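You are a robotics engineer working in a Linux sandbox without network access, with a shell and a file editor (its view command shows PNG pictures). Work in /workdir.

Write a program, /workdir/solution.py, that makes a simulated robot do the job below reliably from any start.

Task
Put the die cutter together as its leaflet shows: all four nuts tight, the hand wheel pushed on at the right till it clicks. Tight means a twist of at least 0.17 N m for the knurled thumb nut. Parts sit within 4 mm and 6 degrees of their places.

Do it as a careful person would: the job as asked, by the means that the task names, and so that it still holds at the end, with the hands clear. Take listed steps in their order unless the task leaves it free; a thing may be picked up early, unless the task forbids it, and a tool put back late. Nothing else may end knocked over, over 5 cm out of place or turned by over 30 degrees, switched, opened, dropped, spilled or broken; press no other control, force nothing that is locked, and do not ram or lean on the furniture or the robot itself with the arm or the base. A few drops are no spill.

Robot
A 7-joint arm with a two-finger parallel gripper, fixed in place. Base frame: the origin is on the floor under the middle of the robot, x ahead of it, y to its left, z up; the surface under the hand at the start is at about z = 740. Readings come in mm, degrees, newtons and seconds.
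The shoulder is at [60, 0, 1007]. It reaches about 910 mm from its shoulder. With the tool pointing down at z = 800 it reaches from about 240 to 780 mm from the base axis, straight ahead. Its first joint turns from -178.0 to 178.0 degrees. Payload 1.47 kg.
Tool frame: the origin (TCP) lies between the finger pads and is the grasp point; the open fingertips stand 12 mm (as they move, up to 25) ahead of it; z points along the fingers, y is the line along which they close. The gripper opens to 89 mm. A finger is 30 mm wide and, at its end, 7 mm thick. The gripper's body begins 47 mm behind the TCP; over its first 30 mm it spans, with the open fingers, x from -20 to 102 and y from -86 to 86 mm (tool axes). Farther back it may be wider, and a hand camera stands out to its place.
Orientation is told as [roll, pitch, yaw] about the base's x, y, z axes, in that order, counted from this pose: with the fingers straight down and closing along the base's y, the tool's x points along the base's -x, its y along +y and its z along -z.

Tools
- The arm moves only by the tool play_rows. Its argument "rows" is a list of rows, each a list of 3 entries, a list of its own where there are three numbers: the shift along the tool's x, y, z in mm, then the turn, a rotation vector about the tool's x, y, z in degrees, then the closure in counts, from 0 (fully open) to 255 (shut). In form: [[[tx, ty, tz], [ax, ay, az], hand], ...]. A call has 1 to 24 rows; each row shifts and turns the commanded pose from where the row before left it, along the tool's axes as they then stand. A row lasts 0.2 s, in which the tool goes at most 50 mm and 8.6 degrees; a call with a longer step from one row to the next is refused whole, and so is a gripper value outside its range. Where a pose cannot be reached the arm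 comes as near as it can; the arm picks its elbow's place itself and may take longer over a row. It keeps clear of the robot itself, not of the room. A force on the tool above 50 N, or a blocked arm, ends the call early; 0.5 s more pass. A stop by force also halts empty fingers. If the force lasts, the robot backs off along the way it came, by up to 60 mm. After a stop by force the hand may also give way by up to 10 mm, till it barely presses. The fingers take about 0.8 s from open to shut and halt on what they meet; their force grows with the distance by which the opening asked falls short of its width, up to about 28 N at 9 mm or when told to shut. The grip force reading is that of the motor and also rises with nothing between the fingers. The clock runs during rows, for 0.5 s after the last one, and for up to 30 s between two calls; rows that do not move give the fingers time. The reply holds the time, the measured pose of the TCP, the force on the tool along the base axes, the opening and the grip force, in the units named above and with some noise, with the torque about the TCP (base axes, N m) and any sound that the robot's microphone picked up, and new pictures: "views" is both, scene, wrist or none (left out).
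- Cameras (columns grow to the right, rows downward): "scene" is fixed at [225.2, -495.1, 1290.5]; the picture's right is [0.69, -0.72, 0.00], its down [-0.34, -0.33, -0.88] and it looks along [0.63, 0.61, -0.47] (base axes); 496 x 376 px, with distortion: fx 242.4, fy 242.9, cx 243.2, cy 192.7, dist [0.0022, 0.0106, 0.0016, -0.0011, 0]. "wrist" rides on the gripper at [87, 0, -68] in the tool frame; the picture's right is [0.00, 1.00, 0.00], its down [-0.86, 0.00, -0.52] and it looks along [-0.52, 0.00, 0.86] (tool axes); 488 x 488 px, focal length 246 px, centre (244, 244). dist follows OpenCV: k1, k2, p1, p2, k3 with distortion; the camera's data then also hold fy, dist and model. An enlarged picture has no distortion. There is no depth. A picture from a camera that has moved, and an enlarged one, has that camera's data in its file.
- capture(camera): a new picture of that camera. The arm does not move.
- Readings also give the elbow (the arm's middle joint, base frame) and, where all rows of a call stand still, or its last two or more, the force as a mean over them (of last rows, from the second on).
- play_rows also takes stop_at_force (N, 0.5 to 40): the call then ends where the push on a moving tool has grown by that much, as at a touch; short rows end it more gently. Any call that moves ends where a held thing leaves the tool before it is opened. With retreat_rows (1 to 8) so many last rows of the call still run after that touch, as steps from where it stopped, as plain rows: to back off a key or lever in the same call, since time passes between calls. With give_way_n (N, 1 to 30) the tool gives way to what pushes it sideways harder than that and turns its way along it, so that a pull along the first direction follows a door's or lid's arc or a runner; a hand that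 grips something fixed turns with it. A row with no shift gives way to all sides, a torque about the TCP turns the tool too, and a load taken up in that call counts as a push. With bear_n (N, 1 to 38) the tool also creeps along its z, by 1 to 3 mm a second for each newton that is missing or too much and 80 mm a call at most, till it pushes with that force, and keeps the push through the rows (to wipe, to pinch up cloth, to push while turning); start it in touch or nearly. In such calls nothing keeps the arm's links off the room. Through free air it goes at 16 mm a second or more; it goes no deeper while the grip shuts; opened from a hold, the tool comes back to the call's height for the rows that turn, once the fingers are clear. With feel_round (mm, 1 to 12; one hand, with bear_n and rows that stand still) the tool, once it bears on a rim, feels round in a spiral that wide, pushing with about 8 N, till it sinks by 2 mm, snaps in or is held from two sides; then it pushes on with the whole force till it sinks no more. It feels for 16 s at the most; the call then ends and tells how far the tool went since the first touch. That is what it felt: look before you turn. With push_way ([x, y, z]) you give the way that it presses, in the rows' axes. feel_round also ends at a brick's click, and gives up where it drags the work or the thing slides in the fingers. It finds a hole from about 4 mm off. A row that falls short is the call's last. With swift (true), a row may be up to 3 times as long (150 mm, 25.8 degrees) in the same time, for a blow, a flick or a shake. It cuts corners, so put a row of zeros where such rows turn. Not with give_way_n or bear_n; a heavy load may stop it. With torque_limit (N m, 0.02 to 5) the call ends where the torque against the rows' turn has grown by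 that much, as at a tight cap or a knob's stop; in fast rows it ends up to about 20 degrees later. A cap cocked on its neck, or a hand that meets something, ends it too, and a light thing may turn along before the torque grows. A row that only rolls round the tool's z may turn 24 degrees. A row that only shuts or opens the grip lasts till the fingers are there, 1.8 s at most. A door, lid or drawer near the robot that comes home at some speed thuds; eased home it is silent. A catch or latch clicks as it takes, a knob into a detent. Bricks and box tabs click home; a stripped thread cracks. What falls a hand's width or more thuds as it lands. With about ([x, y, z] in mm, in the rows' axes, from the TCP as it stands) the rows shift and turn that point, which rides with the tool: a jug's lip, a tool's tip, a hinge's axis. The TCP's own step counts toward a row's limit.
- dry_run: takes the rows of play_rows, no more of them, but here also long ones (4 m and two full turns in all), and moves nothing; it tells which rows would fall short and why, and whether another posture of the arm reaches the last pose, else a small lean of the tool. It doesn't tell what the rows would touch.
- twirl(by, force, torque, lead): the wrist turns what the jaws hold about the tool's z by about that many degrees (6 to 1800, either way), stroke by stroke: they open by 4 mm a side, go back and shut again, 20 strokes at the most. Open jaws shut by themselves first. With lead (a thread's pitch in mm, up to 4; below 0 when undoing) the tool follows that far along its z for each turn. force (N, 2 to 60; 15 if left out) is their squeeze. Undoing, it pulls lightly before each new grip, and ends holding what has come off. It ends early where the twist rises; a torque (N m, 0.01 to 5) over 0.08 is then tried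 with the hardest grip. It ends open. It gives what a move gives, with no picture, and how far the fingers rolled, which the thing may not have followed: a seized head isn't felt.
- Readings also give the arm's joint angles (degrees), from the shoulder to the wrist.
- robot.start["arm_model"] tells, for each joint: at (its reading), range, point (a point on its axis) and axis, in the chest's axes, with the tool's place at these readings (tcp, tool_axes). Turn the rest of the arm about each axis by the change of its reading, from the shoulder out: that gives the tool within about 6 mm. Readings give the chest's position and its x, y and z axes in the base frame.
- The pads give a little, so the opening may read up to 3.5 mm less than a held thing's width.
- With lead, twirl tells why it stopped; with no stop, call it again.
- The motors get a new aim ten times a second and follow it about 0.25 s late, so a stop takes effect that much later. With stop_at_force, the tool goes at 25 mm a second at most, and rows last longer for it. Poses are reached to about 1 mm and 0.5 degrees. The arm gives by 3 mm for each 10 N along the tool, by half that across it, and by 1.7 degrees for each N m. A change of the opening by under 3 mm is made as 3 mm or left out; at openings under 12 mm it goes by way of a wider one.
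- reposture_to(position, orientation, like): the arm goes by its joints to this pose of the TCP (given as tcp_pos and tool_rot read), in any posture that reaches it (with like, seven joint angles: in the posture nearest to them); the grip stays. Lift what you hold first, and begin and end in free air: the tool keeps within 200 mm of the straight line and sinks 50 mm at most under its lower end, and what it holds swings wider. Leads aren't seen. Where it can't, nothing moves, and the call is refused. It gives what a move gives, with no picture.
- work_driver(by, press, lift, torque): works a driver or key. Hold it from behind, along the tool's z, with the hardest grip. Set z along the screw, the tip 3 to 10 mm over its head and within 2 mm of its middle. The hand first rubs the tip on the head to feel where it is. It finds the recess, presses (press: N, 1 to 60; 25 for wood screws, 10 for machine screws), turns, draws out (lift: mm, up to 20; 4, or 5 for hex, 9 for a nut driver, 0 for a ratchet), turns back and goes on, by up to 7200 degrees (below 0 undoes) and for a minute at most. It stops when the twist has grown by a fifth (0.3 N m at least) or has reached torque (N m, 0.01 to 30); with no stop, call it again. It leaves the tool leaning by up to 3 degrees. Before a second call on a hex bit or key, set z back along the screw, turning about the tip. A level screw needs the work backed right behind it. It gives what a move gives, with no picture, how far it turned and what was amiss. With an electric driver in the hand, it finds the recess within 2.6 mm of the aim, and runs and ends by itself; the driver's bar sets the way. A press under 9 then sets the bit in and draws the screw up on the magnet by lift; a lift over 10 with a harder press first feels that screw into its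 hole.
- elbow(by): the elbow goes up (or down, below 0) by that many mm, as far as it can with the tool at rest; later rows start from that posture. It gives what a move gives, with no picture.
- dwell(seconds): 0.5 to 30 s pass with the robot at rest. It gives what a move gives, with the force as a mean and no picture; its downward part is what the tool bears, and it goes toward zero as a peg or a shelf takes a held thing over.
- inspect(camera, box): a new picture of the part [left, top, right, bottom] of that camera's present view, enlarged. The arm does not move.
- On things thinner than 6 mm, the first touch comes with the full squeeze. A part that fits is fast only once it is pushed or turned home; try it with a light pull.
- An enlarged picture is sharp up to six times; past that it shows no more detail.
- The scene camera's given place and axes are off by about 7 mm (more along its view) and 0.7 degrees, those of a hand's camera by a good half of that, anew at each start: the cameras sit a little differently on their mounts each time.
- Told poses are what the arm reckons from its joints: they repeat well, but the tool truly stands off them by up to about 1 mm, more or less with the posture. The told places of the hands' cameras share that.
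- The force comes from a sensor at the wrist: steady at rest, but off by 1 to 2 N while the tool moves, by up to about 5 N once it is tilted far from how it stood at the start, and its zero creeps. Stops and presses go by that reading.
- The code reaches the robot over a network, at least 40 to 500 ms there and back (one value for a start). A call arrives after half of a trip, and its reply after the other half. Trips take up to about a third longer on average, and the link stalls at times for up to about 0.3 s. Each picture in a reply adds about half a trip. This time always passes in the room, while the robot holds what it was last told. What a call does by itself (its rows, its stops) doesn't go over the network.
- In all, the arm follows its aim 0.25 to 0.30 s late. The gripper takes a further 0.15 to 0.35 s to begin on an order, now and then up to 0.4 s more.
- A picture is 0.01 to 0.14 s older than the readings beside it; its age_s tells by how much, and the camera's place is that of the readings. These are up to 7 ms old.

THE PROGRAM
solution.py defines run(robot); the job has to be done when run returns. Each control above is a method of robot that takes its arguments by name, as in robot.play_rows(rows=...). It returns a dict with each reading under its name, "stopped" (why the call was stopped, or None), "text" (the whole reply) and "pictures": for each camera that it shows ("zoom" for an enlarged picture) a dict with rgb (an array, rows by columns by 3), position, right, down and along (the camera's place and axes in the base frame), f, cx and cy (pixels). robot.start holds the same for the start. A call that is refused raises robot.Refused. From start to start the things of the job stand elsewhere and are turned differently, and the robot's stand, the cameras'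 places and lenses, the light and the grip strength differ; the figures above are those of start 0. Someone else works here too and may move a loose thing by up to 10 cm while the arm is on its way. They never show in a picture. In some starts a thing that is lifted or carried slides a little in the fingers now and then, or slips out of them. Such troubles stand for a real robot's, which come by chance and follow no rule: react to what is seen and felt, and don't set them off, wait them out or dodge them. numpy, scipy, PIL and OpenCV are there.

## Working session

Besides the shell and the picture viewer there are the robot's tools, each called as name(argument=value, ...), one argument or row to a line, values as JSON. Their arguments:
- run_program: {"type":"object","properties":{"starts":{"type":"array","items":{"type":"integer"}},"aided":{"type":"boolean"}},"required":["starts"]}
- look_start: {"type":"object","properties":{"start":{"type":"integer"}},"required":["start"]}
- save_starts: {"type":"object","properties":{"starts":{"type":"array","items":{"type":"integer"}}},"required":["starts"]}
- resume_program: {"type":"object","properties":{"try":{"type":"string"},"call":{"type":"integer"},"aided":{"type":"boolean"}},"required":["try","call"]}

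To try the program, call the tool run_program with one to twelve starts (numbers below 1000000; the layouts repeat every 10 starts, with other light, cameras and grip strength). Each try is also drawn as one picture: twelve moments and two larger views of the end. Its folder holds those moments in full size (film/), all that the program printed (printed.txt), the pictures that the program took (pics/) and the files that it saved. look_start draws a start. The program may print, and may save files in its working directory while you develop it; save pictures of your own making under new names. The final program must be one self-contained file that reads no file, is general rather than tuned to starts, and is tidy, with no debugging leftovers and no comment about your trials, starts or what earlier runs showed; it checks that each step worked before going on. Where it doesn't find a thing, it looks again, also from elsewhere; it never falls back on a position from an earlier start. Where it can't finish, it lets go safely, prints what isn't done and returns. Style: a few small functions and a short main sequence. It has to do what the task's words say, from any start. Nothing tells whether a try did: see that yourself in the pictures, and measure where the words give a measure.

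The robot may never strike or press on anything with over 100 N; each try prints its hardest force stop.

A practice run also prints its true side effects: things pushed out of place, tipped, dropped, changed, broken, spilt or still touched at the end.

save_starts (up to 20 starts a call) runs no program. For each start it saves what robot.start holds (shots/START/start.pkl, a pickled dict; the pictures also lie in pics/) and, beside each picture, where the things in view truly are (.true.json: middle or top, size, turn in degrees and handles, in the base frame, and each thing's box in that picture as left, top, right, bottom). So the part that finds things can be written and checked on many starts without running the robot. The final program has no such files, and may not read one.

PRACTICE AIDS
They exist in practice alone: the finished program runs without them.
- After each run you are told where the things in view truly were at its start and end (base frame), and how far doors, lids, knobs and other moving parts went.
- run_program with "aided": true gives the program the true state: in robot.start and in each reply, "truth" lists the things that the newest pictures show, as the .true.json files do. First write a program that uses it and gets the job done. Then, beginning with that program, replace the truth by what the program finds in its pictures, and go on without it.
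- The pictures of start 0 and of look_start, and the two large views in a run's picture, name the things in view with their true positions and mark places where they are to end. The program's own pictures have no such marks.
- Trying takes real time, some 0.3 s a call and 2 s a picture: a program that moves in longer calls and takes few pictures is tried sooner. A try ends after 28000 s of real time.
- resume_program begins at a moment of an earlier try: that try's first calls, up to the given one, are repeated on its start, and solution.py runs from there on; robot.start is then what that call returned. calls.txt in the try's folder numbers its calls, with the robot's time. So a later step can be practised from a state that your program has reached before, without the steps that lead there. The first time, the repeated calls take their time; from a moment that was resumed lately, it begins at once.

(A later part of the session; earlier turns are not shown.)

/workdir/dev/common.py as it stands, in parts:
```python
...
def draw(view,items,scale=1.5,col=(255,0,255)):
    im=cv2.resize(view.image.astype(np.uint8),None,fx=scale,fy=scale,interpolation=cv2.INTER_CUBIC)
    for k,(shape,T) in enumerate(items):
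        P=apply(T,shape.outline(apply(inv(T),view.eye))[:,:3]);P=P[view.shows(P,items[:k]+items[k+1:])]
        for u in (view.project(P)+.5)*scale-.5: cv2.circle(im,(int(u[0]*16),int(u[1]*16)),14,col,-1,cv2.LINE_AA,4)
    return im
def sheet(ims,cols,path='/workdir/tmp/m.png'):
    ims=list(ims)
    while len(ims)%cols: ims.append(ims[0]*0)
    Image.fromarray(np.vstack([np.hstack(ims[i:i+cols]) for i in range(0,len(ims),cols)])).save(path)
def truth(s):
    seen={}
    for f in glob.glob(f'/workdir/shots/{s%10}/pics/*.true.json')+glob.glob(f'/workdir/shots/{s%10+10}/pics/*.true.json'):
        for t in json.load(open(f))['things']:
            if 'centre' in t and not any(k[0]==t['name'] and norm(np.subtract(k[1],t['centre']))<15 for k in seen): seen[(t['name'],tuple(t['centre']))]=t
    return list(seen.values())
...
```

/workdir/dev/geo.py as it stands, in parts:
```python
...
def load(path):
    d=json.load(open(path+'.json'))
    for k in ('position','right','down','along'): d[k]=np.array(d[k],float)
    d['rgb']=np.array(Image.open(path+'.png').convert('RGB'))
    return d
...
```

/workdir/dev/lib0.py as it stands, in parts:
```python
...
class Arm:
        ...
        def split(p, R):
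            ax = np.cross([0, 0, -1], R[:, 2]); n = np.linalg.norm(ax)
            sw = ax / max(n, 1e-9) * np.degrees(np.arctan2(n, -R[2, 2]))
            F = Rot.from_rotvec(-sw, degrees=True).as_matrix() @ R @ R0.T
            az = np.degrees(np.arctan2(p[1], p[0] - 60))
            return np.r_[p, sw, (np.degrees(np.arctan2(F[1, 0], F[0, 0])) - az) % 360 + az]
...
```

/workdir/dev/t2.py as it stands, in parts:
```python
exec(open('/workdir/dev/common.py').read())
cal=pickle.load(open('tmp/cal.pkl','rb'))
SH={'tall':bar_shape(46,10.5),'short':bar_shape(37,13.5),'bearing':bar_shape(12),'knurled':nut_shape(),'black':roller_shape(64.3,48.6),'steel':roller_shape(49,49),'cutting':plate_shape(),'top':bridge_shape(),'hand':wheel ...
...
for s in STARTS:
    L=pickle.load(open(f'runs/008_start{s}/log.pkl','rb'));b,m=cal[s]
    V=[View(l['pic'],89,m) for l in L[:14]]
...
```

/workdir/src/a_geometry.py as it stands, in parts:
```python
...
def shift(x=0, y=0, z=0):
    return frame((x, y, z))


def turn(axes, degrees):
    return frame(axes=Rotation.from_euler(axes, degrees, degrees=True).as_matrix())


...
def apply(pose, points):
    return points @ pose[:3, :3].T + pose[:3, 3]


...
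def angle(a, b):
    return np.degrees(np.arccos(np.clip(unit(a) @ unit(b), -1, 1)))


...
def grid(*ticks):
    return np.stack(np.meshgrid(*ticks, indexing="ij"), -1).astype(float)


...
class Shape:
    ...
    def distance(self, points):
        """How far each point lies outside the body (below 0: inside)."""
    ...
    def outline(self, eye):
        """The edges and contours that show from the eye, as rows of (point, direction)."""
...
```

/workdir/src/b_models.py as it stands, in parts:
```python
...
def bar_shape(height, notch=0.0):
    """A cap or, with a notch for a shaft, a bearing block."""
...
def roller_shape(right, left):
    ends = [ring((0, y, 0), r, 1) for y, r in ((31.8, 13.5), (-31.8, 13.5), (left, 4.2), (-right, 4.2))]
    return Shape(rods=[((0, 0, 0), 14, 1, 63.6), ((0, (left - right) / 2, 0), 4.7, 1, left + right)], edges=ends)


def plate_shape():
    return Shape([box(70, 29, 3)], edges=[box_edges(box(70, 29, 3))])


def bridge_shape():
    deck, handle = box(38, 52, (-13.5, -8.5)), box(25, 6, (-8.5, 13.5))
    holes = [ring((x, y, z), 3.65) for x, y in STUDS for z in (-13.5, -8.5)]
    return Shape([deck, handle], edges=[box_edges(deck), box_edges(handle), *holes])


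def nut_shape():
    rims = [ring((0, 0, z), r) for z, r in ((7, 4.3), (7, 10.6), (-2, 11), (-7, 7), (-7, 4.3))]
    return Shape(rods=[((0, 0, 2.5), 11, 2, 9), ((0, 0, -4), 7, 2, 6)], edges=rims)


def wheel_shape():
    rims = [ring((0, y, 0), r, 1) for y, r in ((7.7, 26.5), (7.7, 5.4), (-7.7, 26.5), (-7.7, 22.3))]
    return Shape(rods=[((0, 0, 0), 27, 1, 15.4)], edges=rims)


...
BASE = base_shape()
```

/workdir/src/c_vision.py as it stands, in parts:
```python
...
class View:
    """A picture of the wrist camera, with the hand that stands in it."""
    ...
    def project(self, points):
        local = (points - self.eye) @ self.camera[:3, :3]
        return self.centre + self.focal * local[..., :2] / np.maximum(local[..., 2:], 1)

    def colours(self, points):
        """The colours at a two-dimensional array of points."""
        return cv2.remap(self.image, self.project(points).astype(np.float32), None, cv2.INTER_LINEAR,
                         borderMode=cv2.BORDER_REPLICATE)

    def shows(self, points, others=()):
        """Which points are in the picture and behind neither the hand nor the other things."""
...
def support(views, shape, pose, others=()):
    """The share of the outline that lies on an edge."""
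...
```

View /workdir/tmp/m.png

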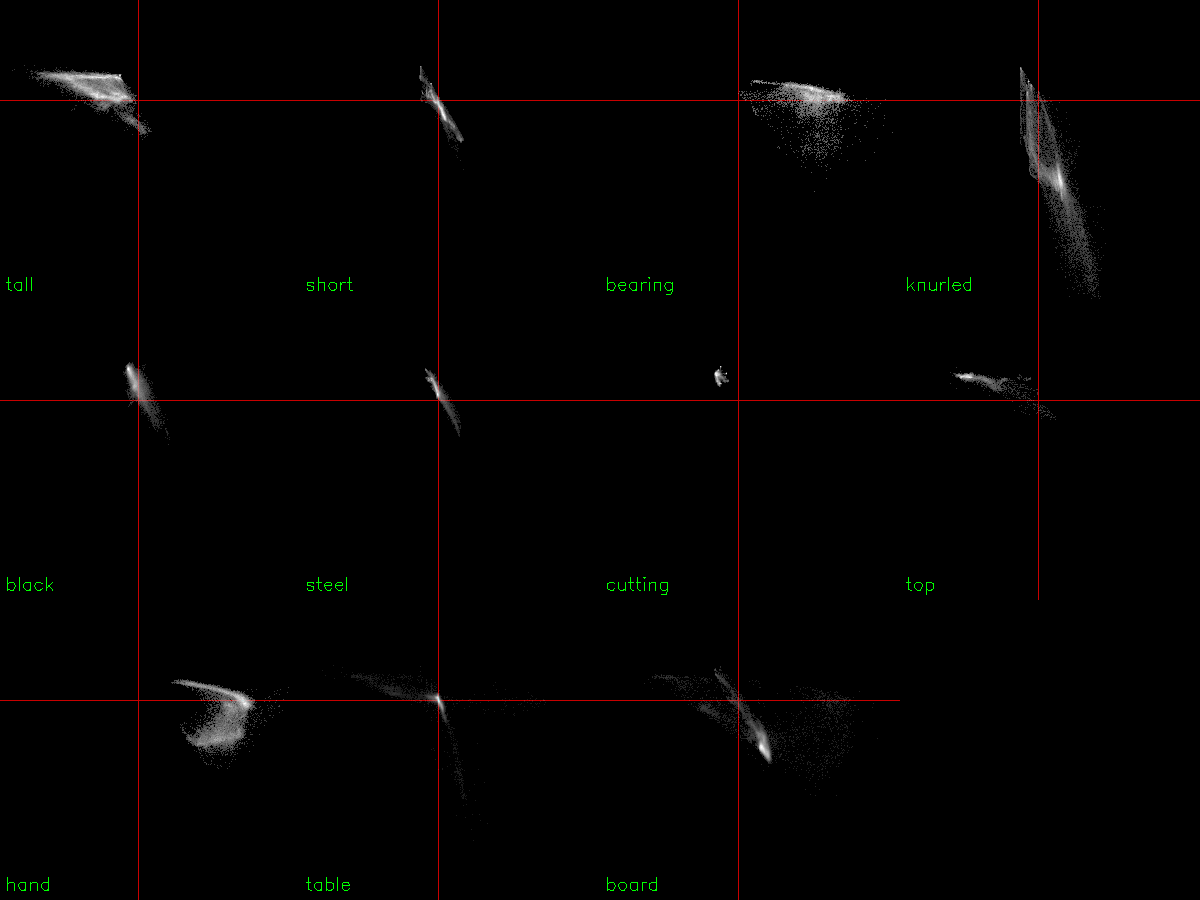

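```bash
cd /workdir && cat > src/b2_kinds.py <<'E'
# Ranges of redness, blueness and lightness against the table top (see tints).
TEAL = (-2.0, -0.11), (-2.0, 0.05), (-3.0, 0.25)
RED = (0.35, 2.0), (0.1, 3.0), (-3.0, 0.1)
BRASS = (-0.13, 0.45), (-1.0, -0.12), (-2.0, 0.5)
BLACK = (-0.14, 0.14), (-0.15, 0.2), (-4.0, -1.0)
PALE = (-0.14, 0.14), (-0.15, 0.17), (-1.15, 0.5)
BLUE = (-0.3, -0.06), (-0.2, 0.05), (-0.8, 0.5)
WOOD = (0.13, 0.33), (-0.1, 0.1), (-1.5, 0.3)
PAINTS = [TEAL, RED, BRASS, BLACK, PALE, BLUE, WOOD]

UPRIGHT, ON_SIDE, UPSIDE_DOWN = turn("x", 0), turn("x", 90), turn("x", 180)
HALF_TURN = [turn("z", 0), turn("z", 180)]


class Kind:
    """What is known of a part: its looks, how it can lie, and where fingers can take it.

    A pinch is (middle, turn about z of the closing line from y, width). The first pinch is the
    one to fit the part with. Twins are the turns that leave the part looking the same.
    """

    def __init__(self, name, shape, paint, rests, twins, pinches, axis=None):
        self.name, self.shape, self.paint, self.rests, self.pinches, self.axis = name, shape, paint, rests, pinches, axis
        spins = [0] if axis is None else range(0, 360, 15)
        self.twins = [twin @ turn("xyz"[axis or 0], spin) for twin in twins for spin in spins]

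    def lying(self, rest, level):
        """The pose that a rest gives on a surface at that level."""
        return shift(z=level - apply(rest, self.shape.skin())[:, 2].min()) @ rest


def block(name, height, notch, paint):
    return Kind(name, bar_shape(height, notch), paint, [UPRIGHT, ON_SIDE, UPSIDE_DOWN], HALF_TURN,
                [((0, 0, height / 2 - 5), 0, 14), ((0, 0, height / 2 - 10), 90, 76), ((0, 0, 0), 90, 76)])


FLIPS = HALF_TURN + [turn("x", 180), turn("y", 180)]
TALL = block("tall block", 46, 10.5, TEAL)
SHORT = block("short block", 37, 13.5, PALE)
CAP = Kind("cap", bar_shape(12), RED, [UPRIGHT, ON_SIDE], FLIPS, [((0, 0, 1.5), 0, 14), ((0, 0, 0), 90, 76)])
DRIVE = Kind("drive roller", roller_shape(64.3, 48.6), BLACK, [UPRIGHT], [UPRIGHT], [((0, 0, 0), 90, 28)], axis=1)
STEEL = Kind("steel roller", roller_shape(49, 49), PALE, [UPRIGHT], HALF_TURN, [((0, 0, 0), 90, 28)], axis=1)
PLATE = Kind("cutting plate", plate_shape(), BLUE, [UPRIGHT], FLIPS, [((0, 0, 0), 0, 58), ((-25, 0, 0), 0, 58)])
BRIDGE = Kind("bridge", bridge_shape(), TEAL, [UPRIGHT], HALF_TURN, [((0, 0, 4), 0, 12), ((0, 0, 4), 90, 50)])
NUT = Kind("nut", nut_shape(), BRASS, [UPRIGHT, turn("x", 35), ON_SIDE, UPSIDE_DOWN], [UPRIGHT],
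           [((0, 0, 2.5), 0, 22)], axis=2)
WHEEL = Kind("hand wheel", wheel_shape(), RED, [UPRIGHT, ON_SIDE, turn("x", -90)], [UPRIGHT],
             [((0, 0, 0), 90, 54)], axis=1)

E
cat > src/d_search.py <<'E'

def tints(colours, table):
    """Redness, blueness and lightness of colours, measured against the colour of the table."""
    red, green, blue = np.moveaxis(np.log((colours + 8) / (table + 8)), -1, 0)
    return red - green, blue - green + 1.3 * (red - green), green


def painted(tint, paint):
    return np.all([(low < value) & (value < high) for value, (low, high) in zip(tint, paint)], 0)


def edge_layers(image):
    """For eight directions, how clearly a sharp edge runs that way near each pixel."""
    light = np.log(image + 30)
    fine, coarse = cv2.GaussianBlur(light, (0, 0), 0.6), cv2.GaussianBlur(light, (0, 0), 2.5)
    dx, dy = np.gradient(fine - 0.9 * coarse, axis=(0, 1))
    wave = np.sum((dx + 1j * dy) ** 2, 2)
    clear = np.clip((np.sqrt(np.abs(wave)) - 0.012) / 0.03, 0, 1)
    layers = [clear * np.maximum(-np.cos(np.angle(wave) - k * np.pi / 4), 0) ** 2 for k in range(8)]
    layers = cv2.blur(np.dstack(layers).astype(np.float32), (4, 4))
    return 1.5 * layers - 0.8 * layers.mean(2, keepdims=True)


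class Relief:
    """Edges and paints of several views, laid over each other level by level on a 2 mm grid."""

    def __init__(self, views, low, high, table, others):
        self.cells = grid(*[np.arange(a - 80, b + 80, 2) for a, b in zip(low, high)])
        self.sheets, self.levels = [], {}
        for view in views:
            radius = 1.3 * (view.eye[2] - TABLE)
            first = np.maximum(self.cells[0, 0], view.eye[:2] - radius)
            last = np.minimum(self.cells[-1, -1], view.eye[:2] + radius)
            if (last - first).min() < 20:
                continue
            points = grid(*map(np.arange, first, last), [760])[:, :, 0]
            image, points = view.colours(points), points[::2, ::2]
            shown = view.shows(points.reshape(-1, 3), others).reshape(points.shape[:2])
            shown = ndimage.binary_erosion(shown & (norm(points[..., :2] - view.eye[:2], axis=2) < radius))
            tint = tints(image[::2, ::2], table)
            layers = np.dstack([edge_layers(image)[::2, ::2], *[painted(tint, p) for p in PAINTS], shown])
            self.sheets.append((view.eye, first, (layers * shown[..., None]).astype(np.float32)))

    def level(self, z):
        """The layers of all views, averaged on the plane at height z."""
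        z = 4 * round(z / 4)
        if z not in self.levels:
            total = np.zeros((*self.cells.shape[:2], 9 + len(PAINTS)), np.float32)
            for eye, first, layers in self.sheets:
                where = (eye[:2] + (self.cells - eye[:2]) * (eye[2] - 760) / (eye[2] - z) - first) / 2
                total += cv2.remap(layers, where[..., ::-1].astype(np.float32), None, cv2.INTER_LINEAR)
            self.levels[z] = np.moveaxis(total / (total[..., -1:] + 0.3), 2, 0).copy()
        return self.levels[z]

    def mean(self, points, layers):
        """The mean of those layers at those points, for every shift of the points over the grid."""
        rows, columns = np.array(self.cells.shape[:2]) - 80
        starts = np.round(points[:, :2] / 2).astype(int).clip(-40, 40) + 40
        return sum(self.level(z)[layer, i:i + rows, j:j + columns]
                   for (i, j), z, layer in zip(starts, points[:, 2], layers)) / len(points)

    def match(self, kind, pose):
        """How well a part in that pose fits, for every shift over the grid."""
        rows = kind.shape.outline(apply(inv(pose), 1e5 * UP))
        ways = rows[:, 3:] @ pose[:3, :3].T
        flat = np.flatnonzero(np.abs(ways[:, 2]) < 0.7)
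        flat = flat[::1 + len(flat) // 70]
        directions = np.round(np.arctan2(ways[flat, 1], ways[flat, 0]) / np.pi * 8).astype(int) % 8
        edges = self.mean(apply(pose, rows[flat, :3]), directions)
        inside = apply(pose, body_points(kind)[::4])
        return edges * np.sqrt(self.mean(inside, [8 + PAINTS.index(kind.paint)] * len(inside)))

    def guesses(self, kind, count, levels):
        """The likeliest poses of a kind of part, so many for each way it can lie."""
        for rest in kind.rests:
            yaws = [0] if kind.axis is not None and abs(rest[2, kind.axis]) > 0.99 else range(0, 360, 9)
            poses = [turn("z", yaw) @ kind.lying(rest, level) for yaw in yaws for level in levels]
            best, which = 0, 0
            for index, pose in enumerate(poses):
                score = self.match(kind, pose)
                best, which = np.maximum(best, score), np.where(score > best, index, which)
            peaks = np.argwhere((best == ndimage.maximum_filter(best, 7)) & (best > 0.08))
            for i, j in sorted(peaks, key=lambda p: -best[tuple(p)])[:count]:
                yield shift(*self.cells[i + 40, j + 40]) @ poses[which[i, j]], best[i, j]


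@lru_cache
def body_points(kind):
    """Some points just inside the part."""
    skin = kind.shape.skin()
    points = grid(*map(spaced, skin.min(0) + 2, skin.max(0) - 2, [3] * 3)).reshape(-1, 3)
    return np.random.default_rng(0).permutation(points[kind.shape.distance(points) < -1.5])[:60]


def likeness(views, kind, pose, table, others):
    """From 0 to 1: how well edges and paint bear out that the part lies there."""
    points = apply(pose, body_points(kind))
    paint = np.concatenate([painted(tints(view.colours(points[None])[0], table), kind.paint)[view.shows(points, others)]
                            for view in views])
    return support(views, kind.shape, pose, others) * min(1, 2 * paint.sum() / (len(paint) + 1))

E
python - <<'E'
s=open('/workdir/src/b2_kinds.py').read()
E
mv src/b2_kinds.py src/bb_kinds.py; ls src; python -c "print(sorted(['b_models.py','bb_kinds.py']))"
cat > dev/t3.py <<'E'
exec(open('/workdir/dev/common.py').read())
cal=pickle.load(open('tmp/cal.pkl','rb'))
K={'tall':(TALL,2),'short':(SHORT,2),'bearing':(CAP,2),'knurled':(NUT,4),'black':(DRIVE,1),'steel':(STEEL,1),'cutting':(PLATE,1),'top':(BRIDGE,1),'hand':(WHEEL,1)}
for s in eval(sys.argv[1]):
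    L=pickle.load(open(f'runs/008_start{s}/log.pkl','rb'));b,m=cal[s]
    V=[View(l['pic'],89,m) for l in L[:20]]
    P=grid(np.arange(300,440,6),np.arange(-200,400,6),[740]).reshape(-1,3)
    ref=np.median(np.vstack([v.colours(P[None])[0][v.shows(P)] for v in V]),0)
    t0=time.time();O=[(BASE,b)];R=Relief(V,(280,b[1,3]-360),(860,b[1,3]+530),ref,O);t1=time.time()
    print('start',s)
    for k,(kind,n) in K.items():
        tr=[t for t in truth(s) if t['name'].split()[0]==k];res=[]
        for g,sc in R.guesses(kind,n+2,(740,748)):
            vs=sorted([v for v in V if v.shows(g[None,:3,3],O)[0]],key=lambda v:norm(v.eye-g[:3,3]))[:4]
            if not vs: continue
            T=fit(vs,kind.shape,g,[3,3,3,5,5,5],(5,4,3,2,2,1.5),O);lk=likeness(vs,kind,T,ref,O)
            d=[norm(T[:3,3]-t['centre']) for t in tr];res.append((lk,sc,int(np.argmin(d)),min(d),angle(T[:3,2],UP)))
        res.sort(reverse=True)
        good=[next(((round(r[0],2),round(float(r[1]),2),round(r[3],1),round(r[4])) for r in res if r[2]==i and r[3]<12),None) for i in range(len(tr))]
        bad=[(round(r[0],2),round(float(r[1]),2),round(r[3])) for r in res if r[3]>=12][:2]
        print(f'  {k:8}',str(good).replace('np.float64',''),'BAD',str(bad).replace('np.float64',''))
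    print(round(t1-t0,1),round(time.time()-t1,1))
E
python dev/t3.py "[2,8]"
```

```text
a_geometry.py
b_models.py
bb_kinds.py
c_vision.py
d_search.py
['b_models.py', 'bb_kinds.py']
start 2
  tall     [(np.float32(0.67), 0.4, (1.5), 1), (np.float32(0.73), 0.51, (1.3), 77)] BAD [(np.float32(0.4), 0.38, 23), (np.float32(0.31), 0.43, 290)]
  short    [(np.float32(0.77), 0.44, (3.0), 1), (np.float32(0.71), 0.45, (1.4), 99)] BAD [(np.float32(0.35), 0.38, 26), (np.float32(0.3), 0.35, 34)]
  bearing  [(np.float32(0.72), 0.54, (1.3), 4), (np.float32(0.75), 0.57, (1.8), 4)] BAD [(np.float32(0.37), 0.13, 222), (np.float32(0.33), 0.13, 232)]
  knurled  [(np.float32(0.7), 0.51, (0.9), 3), (np.float32(0.66), 0.46, (1.5), 6), (np.float32(0.64), 0.4, (0.9), 4), (np.float32(0.63), 0.49, (1.3), 2)] BAD [(np.float32(0.17), 0.32, 635), (np.float32(0.16), 0.32, 633)]
  black    [(np.float32(0.48), 0.47, (8.7), 2)] BAD [((0.17), 0.13, 505), ((0.07), 0.15, 302)]
  steel    [(np.float32(0.64), 0.38, (0.8), 1)] BAD [(np.float32(0.42), 0.27, 76), (np.float32(0.4), 0.27, 100)]
  cutting  [(np.float32(0.6), 0.58, (4.9), 2)] BAD [((0.22), 0.3, 146), ((0.2), 0.26, 134)]
  top      [(np.float32(0.58), 0.43, (1.6), 0)] BAD [(np.float32(0.29), 0.32, 386), (np.float32(0.06), 0.31, 330)]
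  hand     [(np.float32(0.75), 0.36, (8.4), 4)] BAD [(np.float32(0.38), 0.19, 19), (np.float32(0.28), 0.21, 18)]
9.1 29.4
start 8
  tall     [(np.float32(0.83), 0.46, (0.8), 0), (np.float32(0.87), 0.35, (1.1), 1)] BAD [((0.34), 0.24, 148), (np.float32(0.3), 0.44, 219)]
  short    [(np.float32(0.8), 0.4, (1.7), 0), (np.float32(0.84), 0.45, (1.6), 0)] BAD [(np.float32(0.53), 0.34, 257), (np.float32(0.51), 0.34, 16)]
  bearing  [(np.float32(0.84), 0.47, (1.5), 2), (np.float32(0.88), 0.6, (2.0), 4)] BAD [(np.float32(0.49), 0.2, 629), (np.float32(0.37), 0.18, 632)]
  knurled  [(np.float32(0.79), 0.5, (0.7), 1), (np.float32(0.65), 0.48, (0.8), 2), (np.float32(0.76), 0.49, (1.2), 2), (np.float32(0.78), 0.48, (1.2), 3)] BAD [((0.08), 0.27, 577), ((0.06), 0.09, 463)]
  black    [(np.float32(0.74), 0.46, (6.8), 0)] BAD [((0.13), 0.11, 34), ((0.12), 0.12, 35)]
  steel    [(np.float32(0.7), 0.38, (1.2), 2)] BAD [(np.float32(0.33), 0.28, 142), (np.float32(0.26), 0.28, 736)]
  cutting  [(np.float32(0.42), 0.58, (5.3), 2)] BAD [((0.36), 0.19, 41), ((0.31), 0.18, 49)]
  top      [(np.float32(0.49), 0.37, (3.1), 5)] BAD [(np.float32(0.3), 0.31, 395), (np.float32(0.18), 0.31, 378)]
  hand     [(np.float32(0.75), 0.35, (7.8), 4)] BAD [(np.float32(0.42), 0.43, 682), (np.float32(0.32), 0.26, 644)]
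9.0 21.2
```

```bash
cd /workdir && cd src && mv a_geometry.py 1_geometry.py && mv b_models.py 2_models.py && mv bb_kinds.py 3_kinds.py && mv c_vision.py 4_vision.py && mv d_search.py 5_search.py && cd .. && python - <<'E'
s=open('dev/t3.py').read()
a=s.index("        good=");b=s.index("    print(round(t1")
s=s[:a]+'''        good=[next((f'{r[0]:.2f}/{r[1]:.2f}/{r[3]:.0f}' for r in res if r[2]==i and r[3]<12),'MISS') for i in range(len(tr))]
        bad=[f'{r[0]:.2f}@{r[3]:.0f}' for r in res if r[3]>=30][:1]
        print(f' {k[:5]}',*good,'x',*bad,end=';')
'''+s[b:]
open('dev/t3.py','w').write(s)
E
export OMP_NUM_THREADS=1 OPENBLAS_NUM_THREADS=1; (python dev/t3.py "[0,1,3,4,5]" > tmp/o1 &  python dev/t3.py "[6,7,9,11,17]" > tmp/o2; wait); cat tmp/o1 tmp/o2
```

```text
start 0
 tall 0.85/0.37/2 0.82/0.38/2 x 0.35@162; short 0.75/0.40/1 0.74/0.38/1 x 0.39@148; beari 0.81/0.49/1 0.77/0.53/0 x 0.37@556; knurl 0.72/0.58/1 0.68/0.47/1 0.70/0.44/1 0.77/0.50/1 x 0.18@604; black 0.65/0.42/8 x 0.22@490; steel 0.71/0.35/3 x 0.43@139; cutti 0.61/0.52/2 x; top 0.66/0.42/1 x 0.23@316; hand 0.60/0.29/10 x 0.34@602;8.4 29.9
start 1
 tall 0.76/0.31/1 0.67/0.33/2 x 0.46@456; short 0.71/0.34/3 0.76/0.37/2 x 0.37@192; beari 0.81/0.57/1 0.77/0.49/2 x 0.34@267; knurl 0.76/0.51/2 0.63/0.45/1 0.65/0.51/1 0.68/0.46/1 x 0.04@593; black 0.63/0.37/6 x 0.16@529; steel 0.78/0.31/1 x 0.48@73; cutti 0.56/0.59/4 x 0.36@35; top 0.57/0.40/3 x 0.28@401; hand MISS x 0.27@618;7.7 23.9
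start 3
 tall 0.87/0.40/1 0.88/0.38/1 x 0.38@376; short 0.76/0.33/1 MISS x 0.27@186; beari 0.85/0.58/1 0.92/0.52/1 x 0.34@340; knurl 0.76/0.50/2 0.72/0.53/2 0.70/0.49/2 0.80/0.35/2 x 0.10@706; black 0.68/0.39/7 x 0.31@552; steel 0.74/0.35/3 x 0.39@191; cutti 0.59/0.62/5 x 0.40@71; top 0.53/0.43/4 x 0.23@341; hand 0.72/0.34/7 x 0.56@343;8.2 29.4
start 4
 tall 0.87/0.46/1 0.84/0.38/2 x 0.41@113; short 0.81/0.31/2 0.74/0.40/2 x 0.45@89; beari 0.78/0.42/1 0.84/0.50/1 x 0.18@429; knurl 0.75/0.56/1 0.71/0.47/1 0.75/0.50/1 0.72/0.46/0 x 0.10@643; black 0.77/0.38/7 x 0.22@587; steel 0.70/0.36/2 x 0.37@199; cutti 0.65/0.59/4 x 0.32@39; top 0.75/0.37/1 x 0.33@429; hand 0.68/0.38/8 x 0.35@627;6.4 27.8
start 5
 tall 0.87/0.39/0 0.86/0.55/1 x 0.53@114; short 0.76/0.43/1 0.78/0.37/1 x 0.37@175; beari 0.82/0.42/1 0.82/0.48/1 x 0.37@569; knurl 0.78/0.48/1 0.73/0.46/1 0.71/0.48/2 0.70/0.50/2 x 0.29@475; black 0.72/0.44/7 x 0.17@523; steel 0.79/0.32/2 x 0.46@143; cutti 0.50/0.51/2 x 0.25@46; top 0.84/0.51/2 x 0.22@344; hand 0.82/0.40/8 x 0.42@586;7.3 21.3
start 6
 tall 0.92/0.48/1 0.89/0.43/1 x 0.38@302; short 0.79/0.39/1 0.81/0.42/1 x 0.29@172; beari 0.89/0.61/1 0.84/0.58/1 x 0.46@482; knurl 0.77/0.51/1 0.78/0.50/1 0.80/0.48/0 0.74/0.49/1 x 0.52@652; black 0.72/0.44/7 x 0.22@588; steel 0.76/0.34/2 x 0.44@146; cutti 0.59/0.65/3 x 0.28@42; top 0.76/0.40/1 x 0.28@383; hand 0.55/0.33/10 x 0.39@705;8.0 28.0
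start 7
 tall 0.82/0.37/1 0.85/0.40/1 x 0.38@422; short 0.78/0.34/2 0.75/0.35/2 x 0.29@309; beari 0.82/0.53/1 0.84/0.59/1 x 0.42@434; knurl 0.75/0.55/1 0.68/0.51/1 0.74/0.45/2 0.73/0.50/1 x 0.05@441; black 0.69/0.46/6 x 0.23@598; steel 0.77/0.38/1 x 0.44@119; cutti 0.51/0.55/4 x 0.27@56; top 0.67/0.52/1 x 0.27@409; hand 0.66/0.38/8 x 0.40@434;8.0 24.1
start 9
 tall 0.89/0.39/1 0.88/0.41/1 x 0.42@440; short 0.82/0.35/1 0.80/0.35/2 x 0.48@244; beari 0.72/0.47/3 0.79/0.50/2 x 0.36@504; knurl 0.70/0.53/3 0.75/0.49/1 0.74/0.44/2 0.71/0.46/1 x 0.08@675; black 0.66/0.43/7 x 0.09@681; steel 0.76/0.36/1 x 0.45@113; cutti 0.59/0.57/5 x 0.37@35; top 0.72/0.48/3 x 0.31@493; hand 0.66/0.39/10 x 0.32@559;10.2 29.6
start 11
 tall 0.82/0.33/2 0.70/0.38/1 x 0.49@455; short 0.75/0.37/3 0.75/0.40/2 x 0.37@196; beari 0.78/0.54/3 0.65/0.51/2 x 0.32@270; knurl 0.76/0.55/2 0.66/0.50/2 0.73/0.49/2 0.74/0.45/2 x 0.05@92; black 0.60/0.40/7 x 0.16@540; steel 0.70/0.34/4 x 0.47@71; cutti 0.53/0.60/3 x 0.35@36; top 0.59/0.44/3 x 0.25@383; hand MISS x 0.29@616;6.7 28.7
start 17
 tall 0.88/0.43/2 0.86/0.44/3 x 0.42@364; short 0.82/0.35/2 0.81/0.37/2 x 0.43@405; beari 0.87/0.59/2 0.89/0.63/2 x 0.39@432; knurl 0.77/0.53/2 0.73/0.47/3 0.76/0.48/3 0.75/0.49/2 x 0.17@585; black 0.80/0.45/6 x 0.25@599; steel 0.77/0.38/1 x 0.46@130; cutti 0.59/0.56/5 x 0.25@77; top 0.76/0.53/2 x 0.25@385; hand 0.66/0.42/8 x 0.44@433;6.7 20.4
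```

```bash
cd /workdir && cat > dev/t4.py <<'E'
exec(open('/workdir/dev/common.py').read())
cal=pickle.load(open('tmp/cal.pkl','rb'));ims=[]
for s,kind,c in ((1,WHEEL,(648,-214,775)),(3,SHORT,(547,364,766)),(3,PLATE,(735,270,759)),(3,BRIDGE,(815,367,761))):
    L=pickle.load(open(f'runs/008_start{s}/log.pkl','rb'));b,m=cal[s]
    V=[View(l['pic'],89,m) for l in L[:20]]
    P=grid(np.arange(300,440,6),np.arange(-200,400,6),[740]).reshape(-1,3)
    ref=np.median(np.vstack([v.colours(P[None])[0][v.shows(P)] for v in V]),0)
    O=[(BASE,b)];c=np.array(c,float);R=Relief(V,c[:2]-30,c[:2]+30,ref,O);res=[]
    for g,sc in R.guesses(kind,2,(740,748)):
        vs=sorted([v for v in V if v.shows(g[None,:3,3],O)[0]],key=lambda v:norm(v.eye-g[:3,3]))[:4]
        T=fit(vs,kind.shape,g,[3,3,3,5,5,5],(5,4,3,2,2,1.5),O);lk=likeness(vs,kind,T,ref,O);res.append((lk,T,vs))
        print(kind.name,round(sc,2),round(lk,2),g[:3,3]-c,T[:3,3]-c,angle(T[:3,2],UP).round(),len(vs))
    lk,T,vs=max(res,key=lambda r:r[0])
    for v in (vs*2)[:4]:
        im=np.pad(draw(v,[(kind.shape,T)],2.5),((200,200),(200,200),(0,0)));u=(v.project(c)*2.5).astype(int)+200;ims.append(im[u[1]-190:u[1]+190,u[0]-190:u[0]+190])
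sheet(ims,4)
E
python dev/t4.py
```

```text
hand wheel 0.24 0.29 [-2. 12. -8.] [-2.24 11.89 -5.97] 2.0 4
hand wheel 0.17 0.35 [  0.    4.  -19.3] [ -0.92   4.48 -19.43] 98.0 4
hand wheel 0.2 0.26 [  0.    4.  -19.3] [  0.07   4.72 -19.01] 87.0 4
short block 0.33 0.76 [2.  0.  0.5] [ 0.94 -0.09  0.92] 0.0 4
short block 0.15 0.33 [-28.  -12.    0.5] [-29.4  -12.62   1.46] 3.0 4
short block 0.21 0.33 [  6.  -4. -19.] [  5.51  -5.78 -20.77] 92.0 4
short block 0.17 0.21 [-24.   8. -19.] [-24.21   8.46 -19.83] 100.0 4
short block 0.35 0.77 [2.  0.  0.5] [ 0.98 -0.02  0.82] 180.0 4
short block 0.17 0.35 [-18.   18.    0.5] [-18.5   16.12  -0.1 ] 179.0 4
cutting plate 0.6 0.59 [ 4. -2. -8.] [ 2.2  -0.84 -4.1 ] 2.0 4
cutting plate 0.14 0.14 [  6. -30. -16.] [  2.23 -30.64 -15.83] 1.0 4
bridge 0.45 0.49 [ 6.   2.  -7.5] [ 2.23 -0.24 -3.75] 3.0 4
bridge 0.25 0.34 [-14.  -10.    0.5] [-16.71 -11.39   2.97] 0.0 4Traceback (most recent call last):
  File "/workdir/dev/t4.py", line 16, in <module>
    sheet(ims,4)
    ~~~~~^^^^^^^
  File "<string>", line 14, in sheet
    return _nx.concatenate(arrs, 1, dtype=dtype, casting=casting)
           ~~~~~~~~~~~~~~~^^^^^^^^^^^^^^^^^^^^^^^^^^^^^^^^^^^^^^^
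ValueError: all the input array dimensions except for the concatenation axis must match exactly, but along dimension 0, the array at index 0 has size 380 and the array at index 3 has size 377
```

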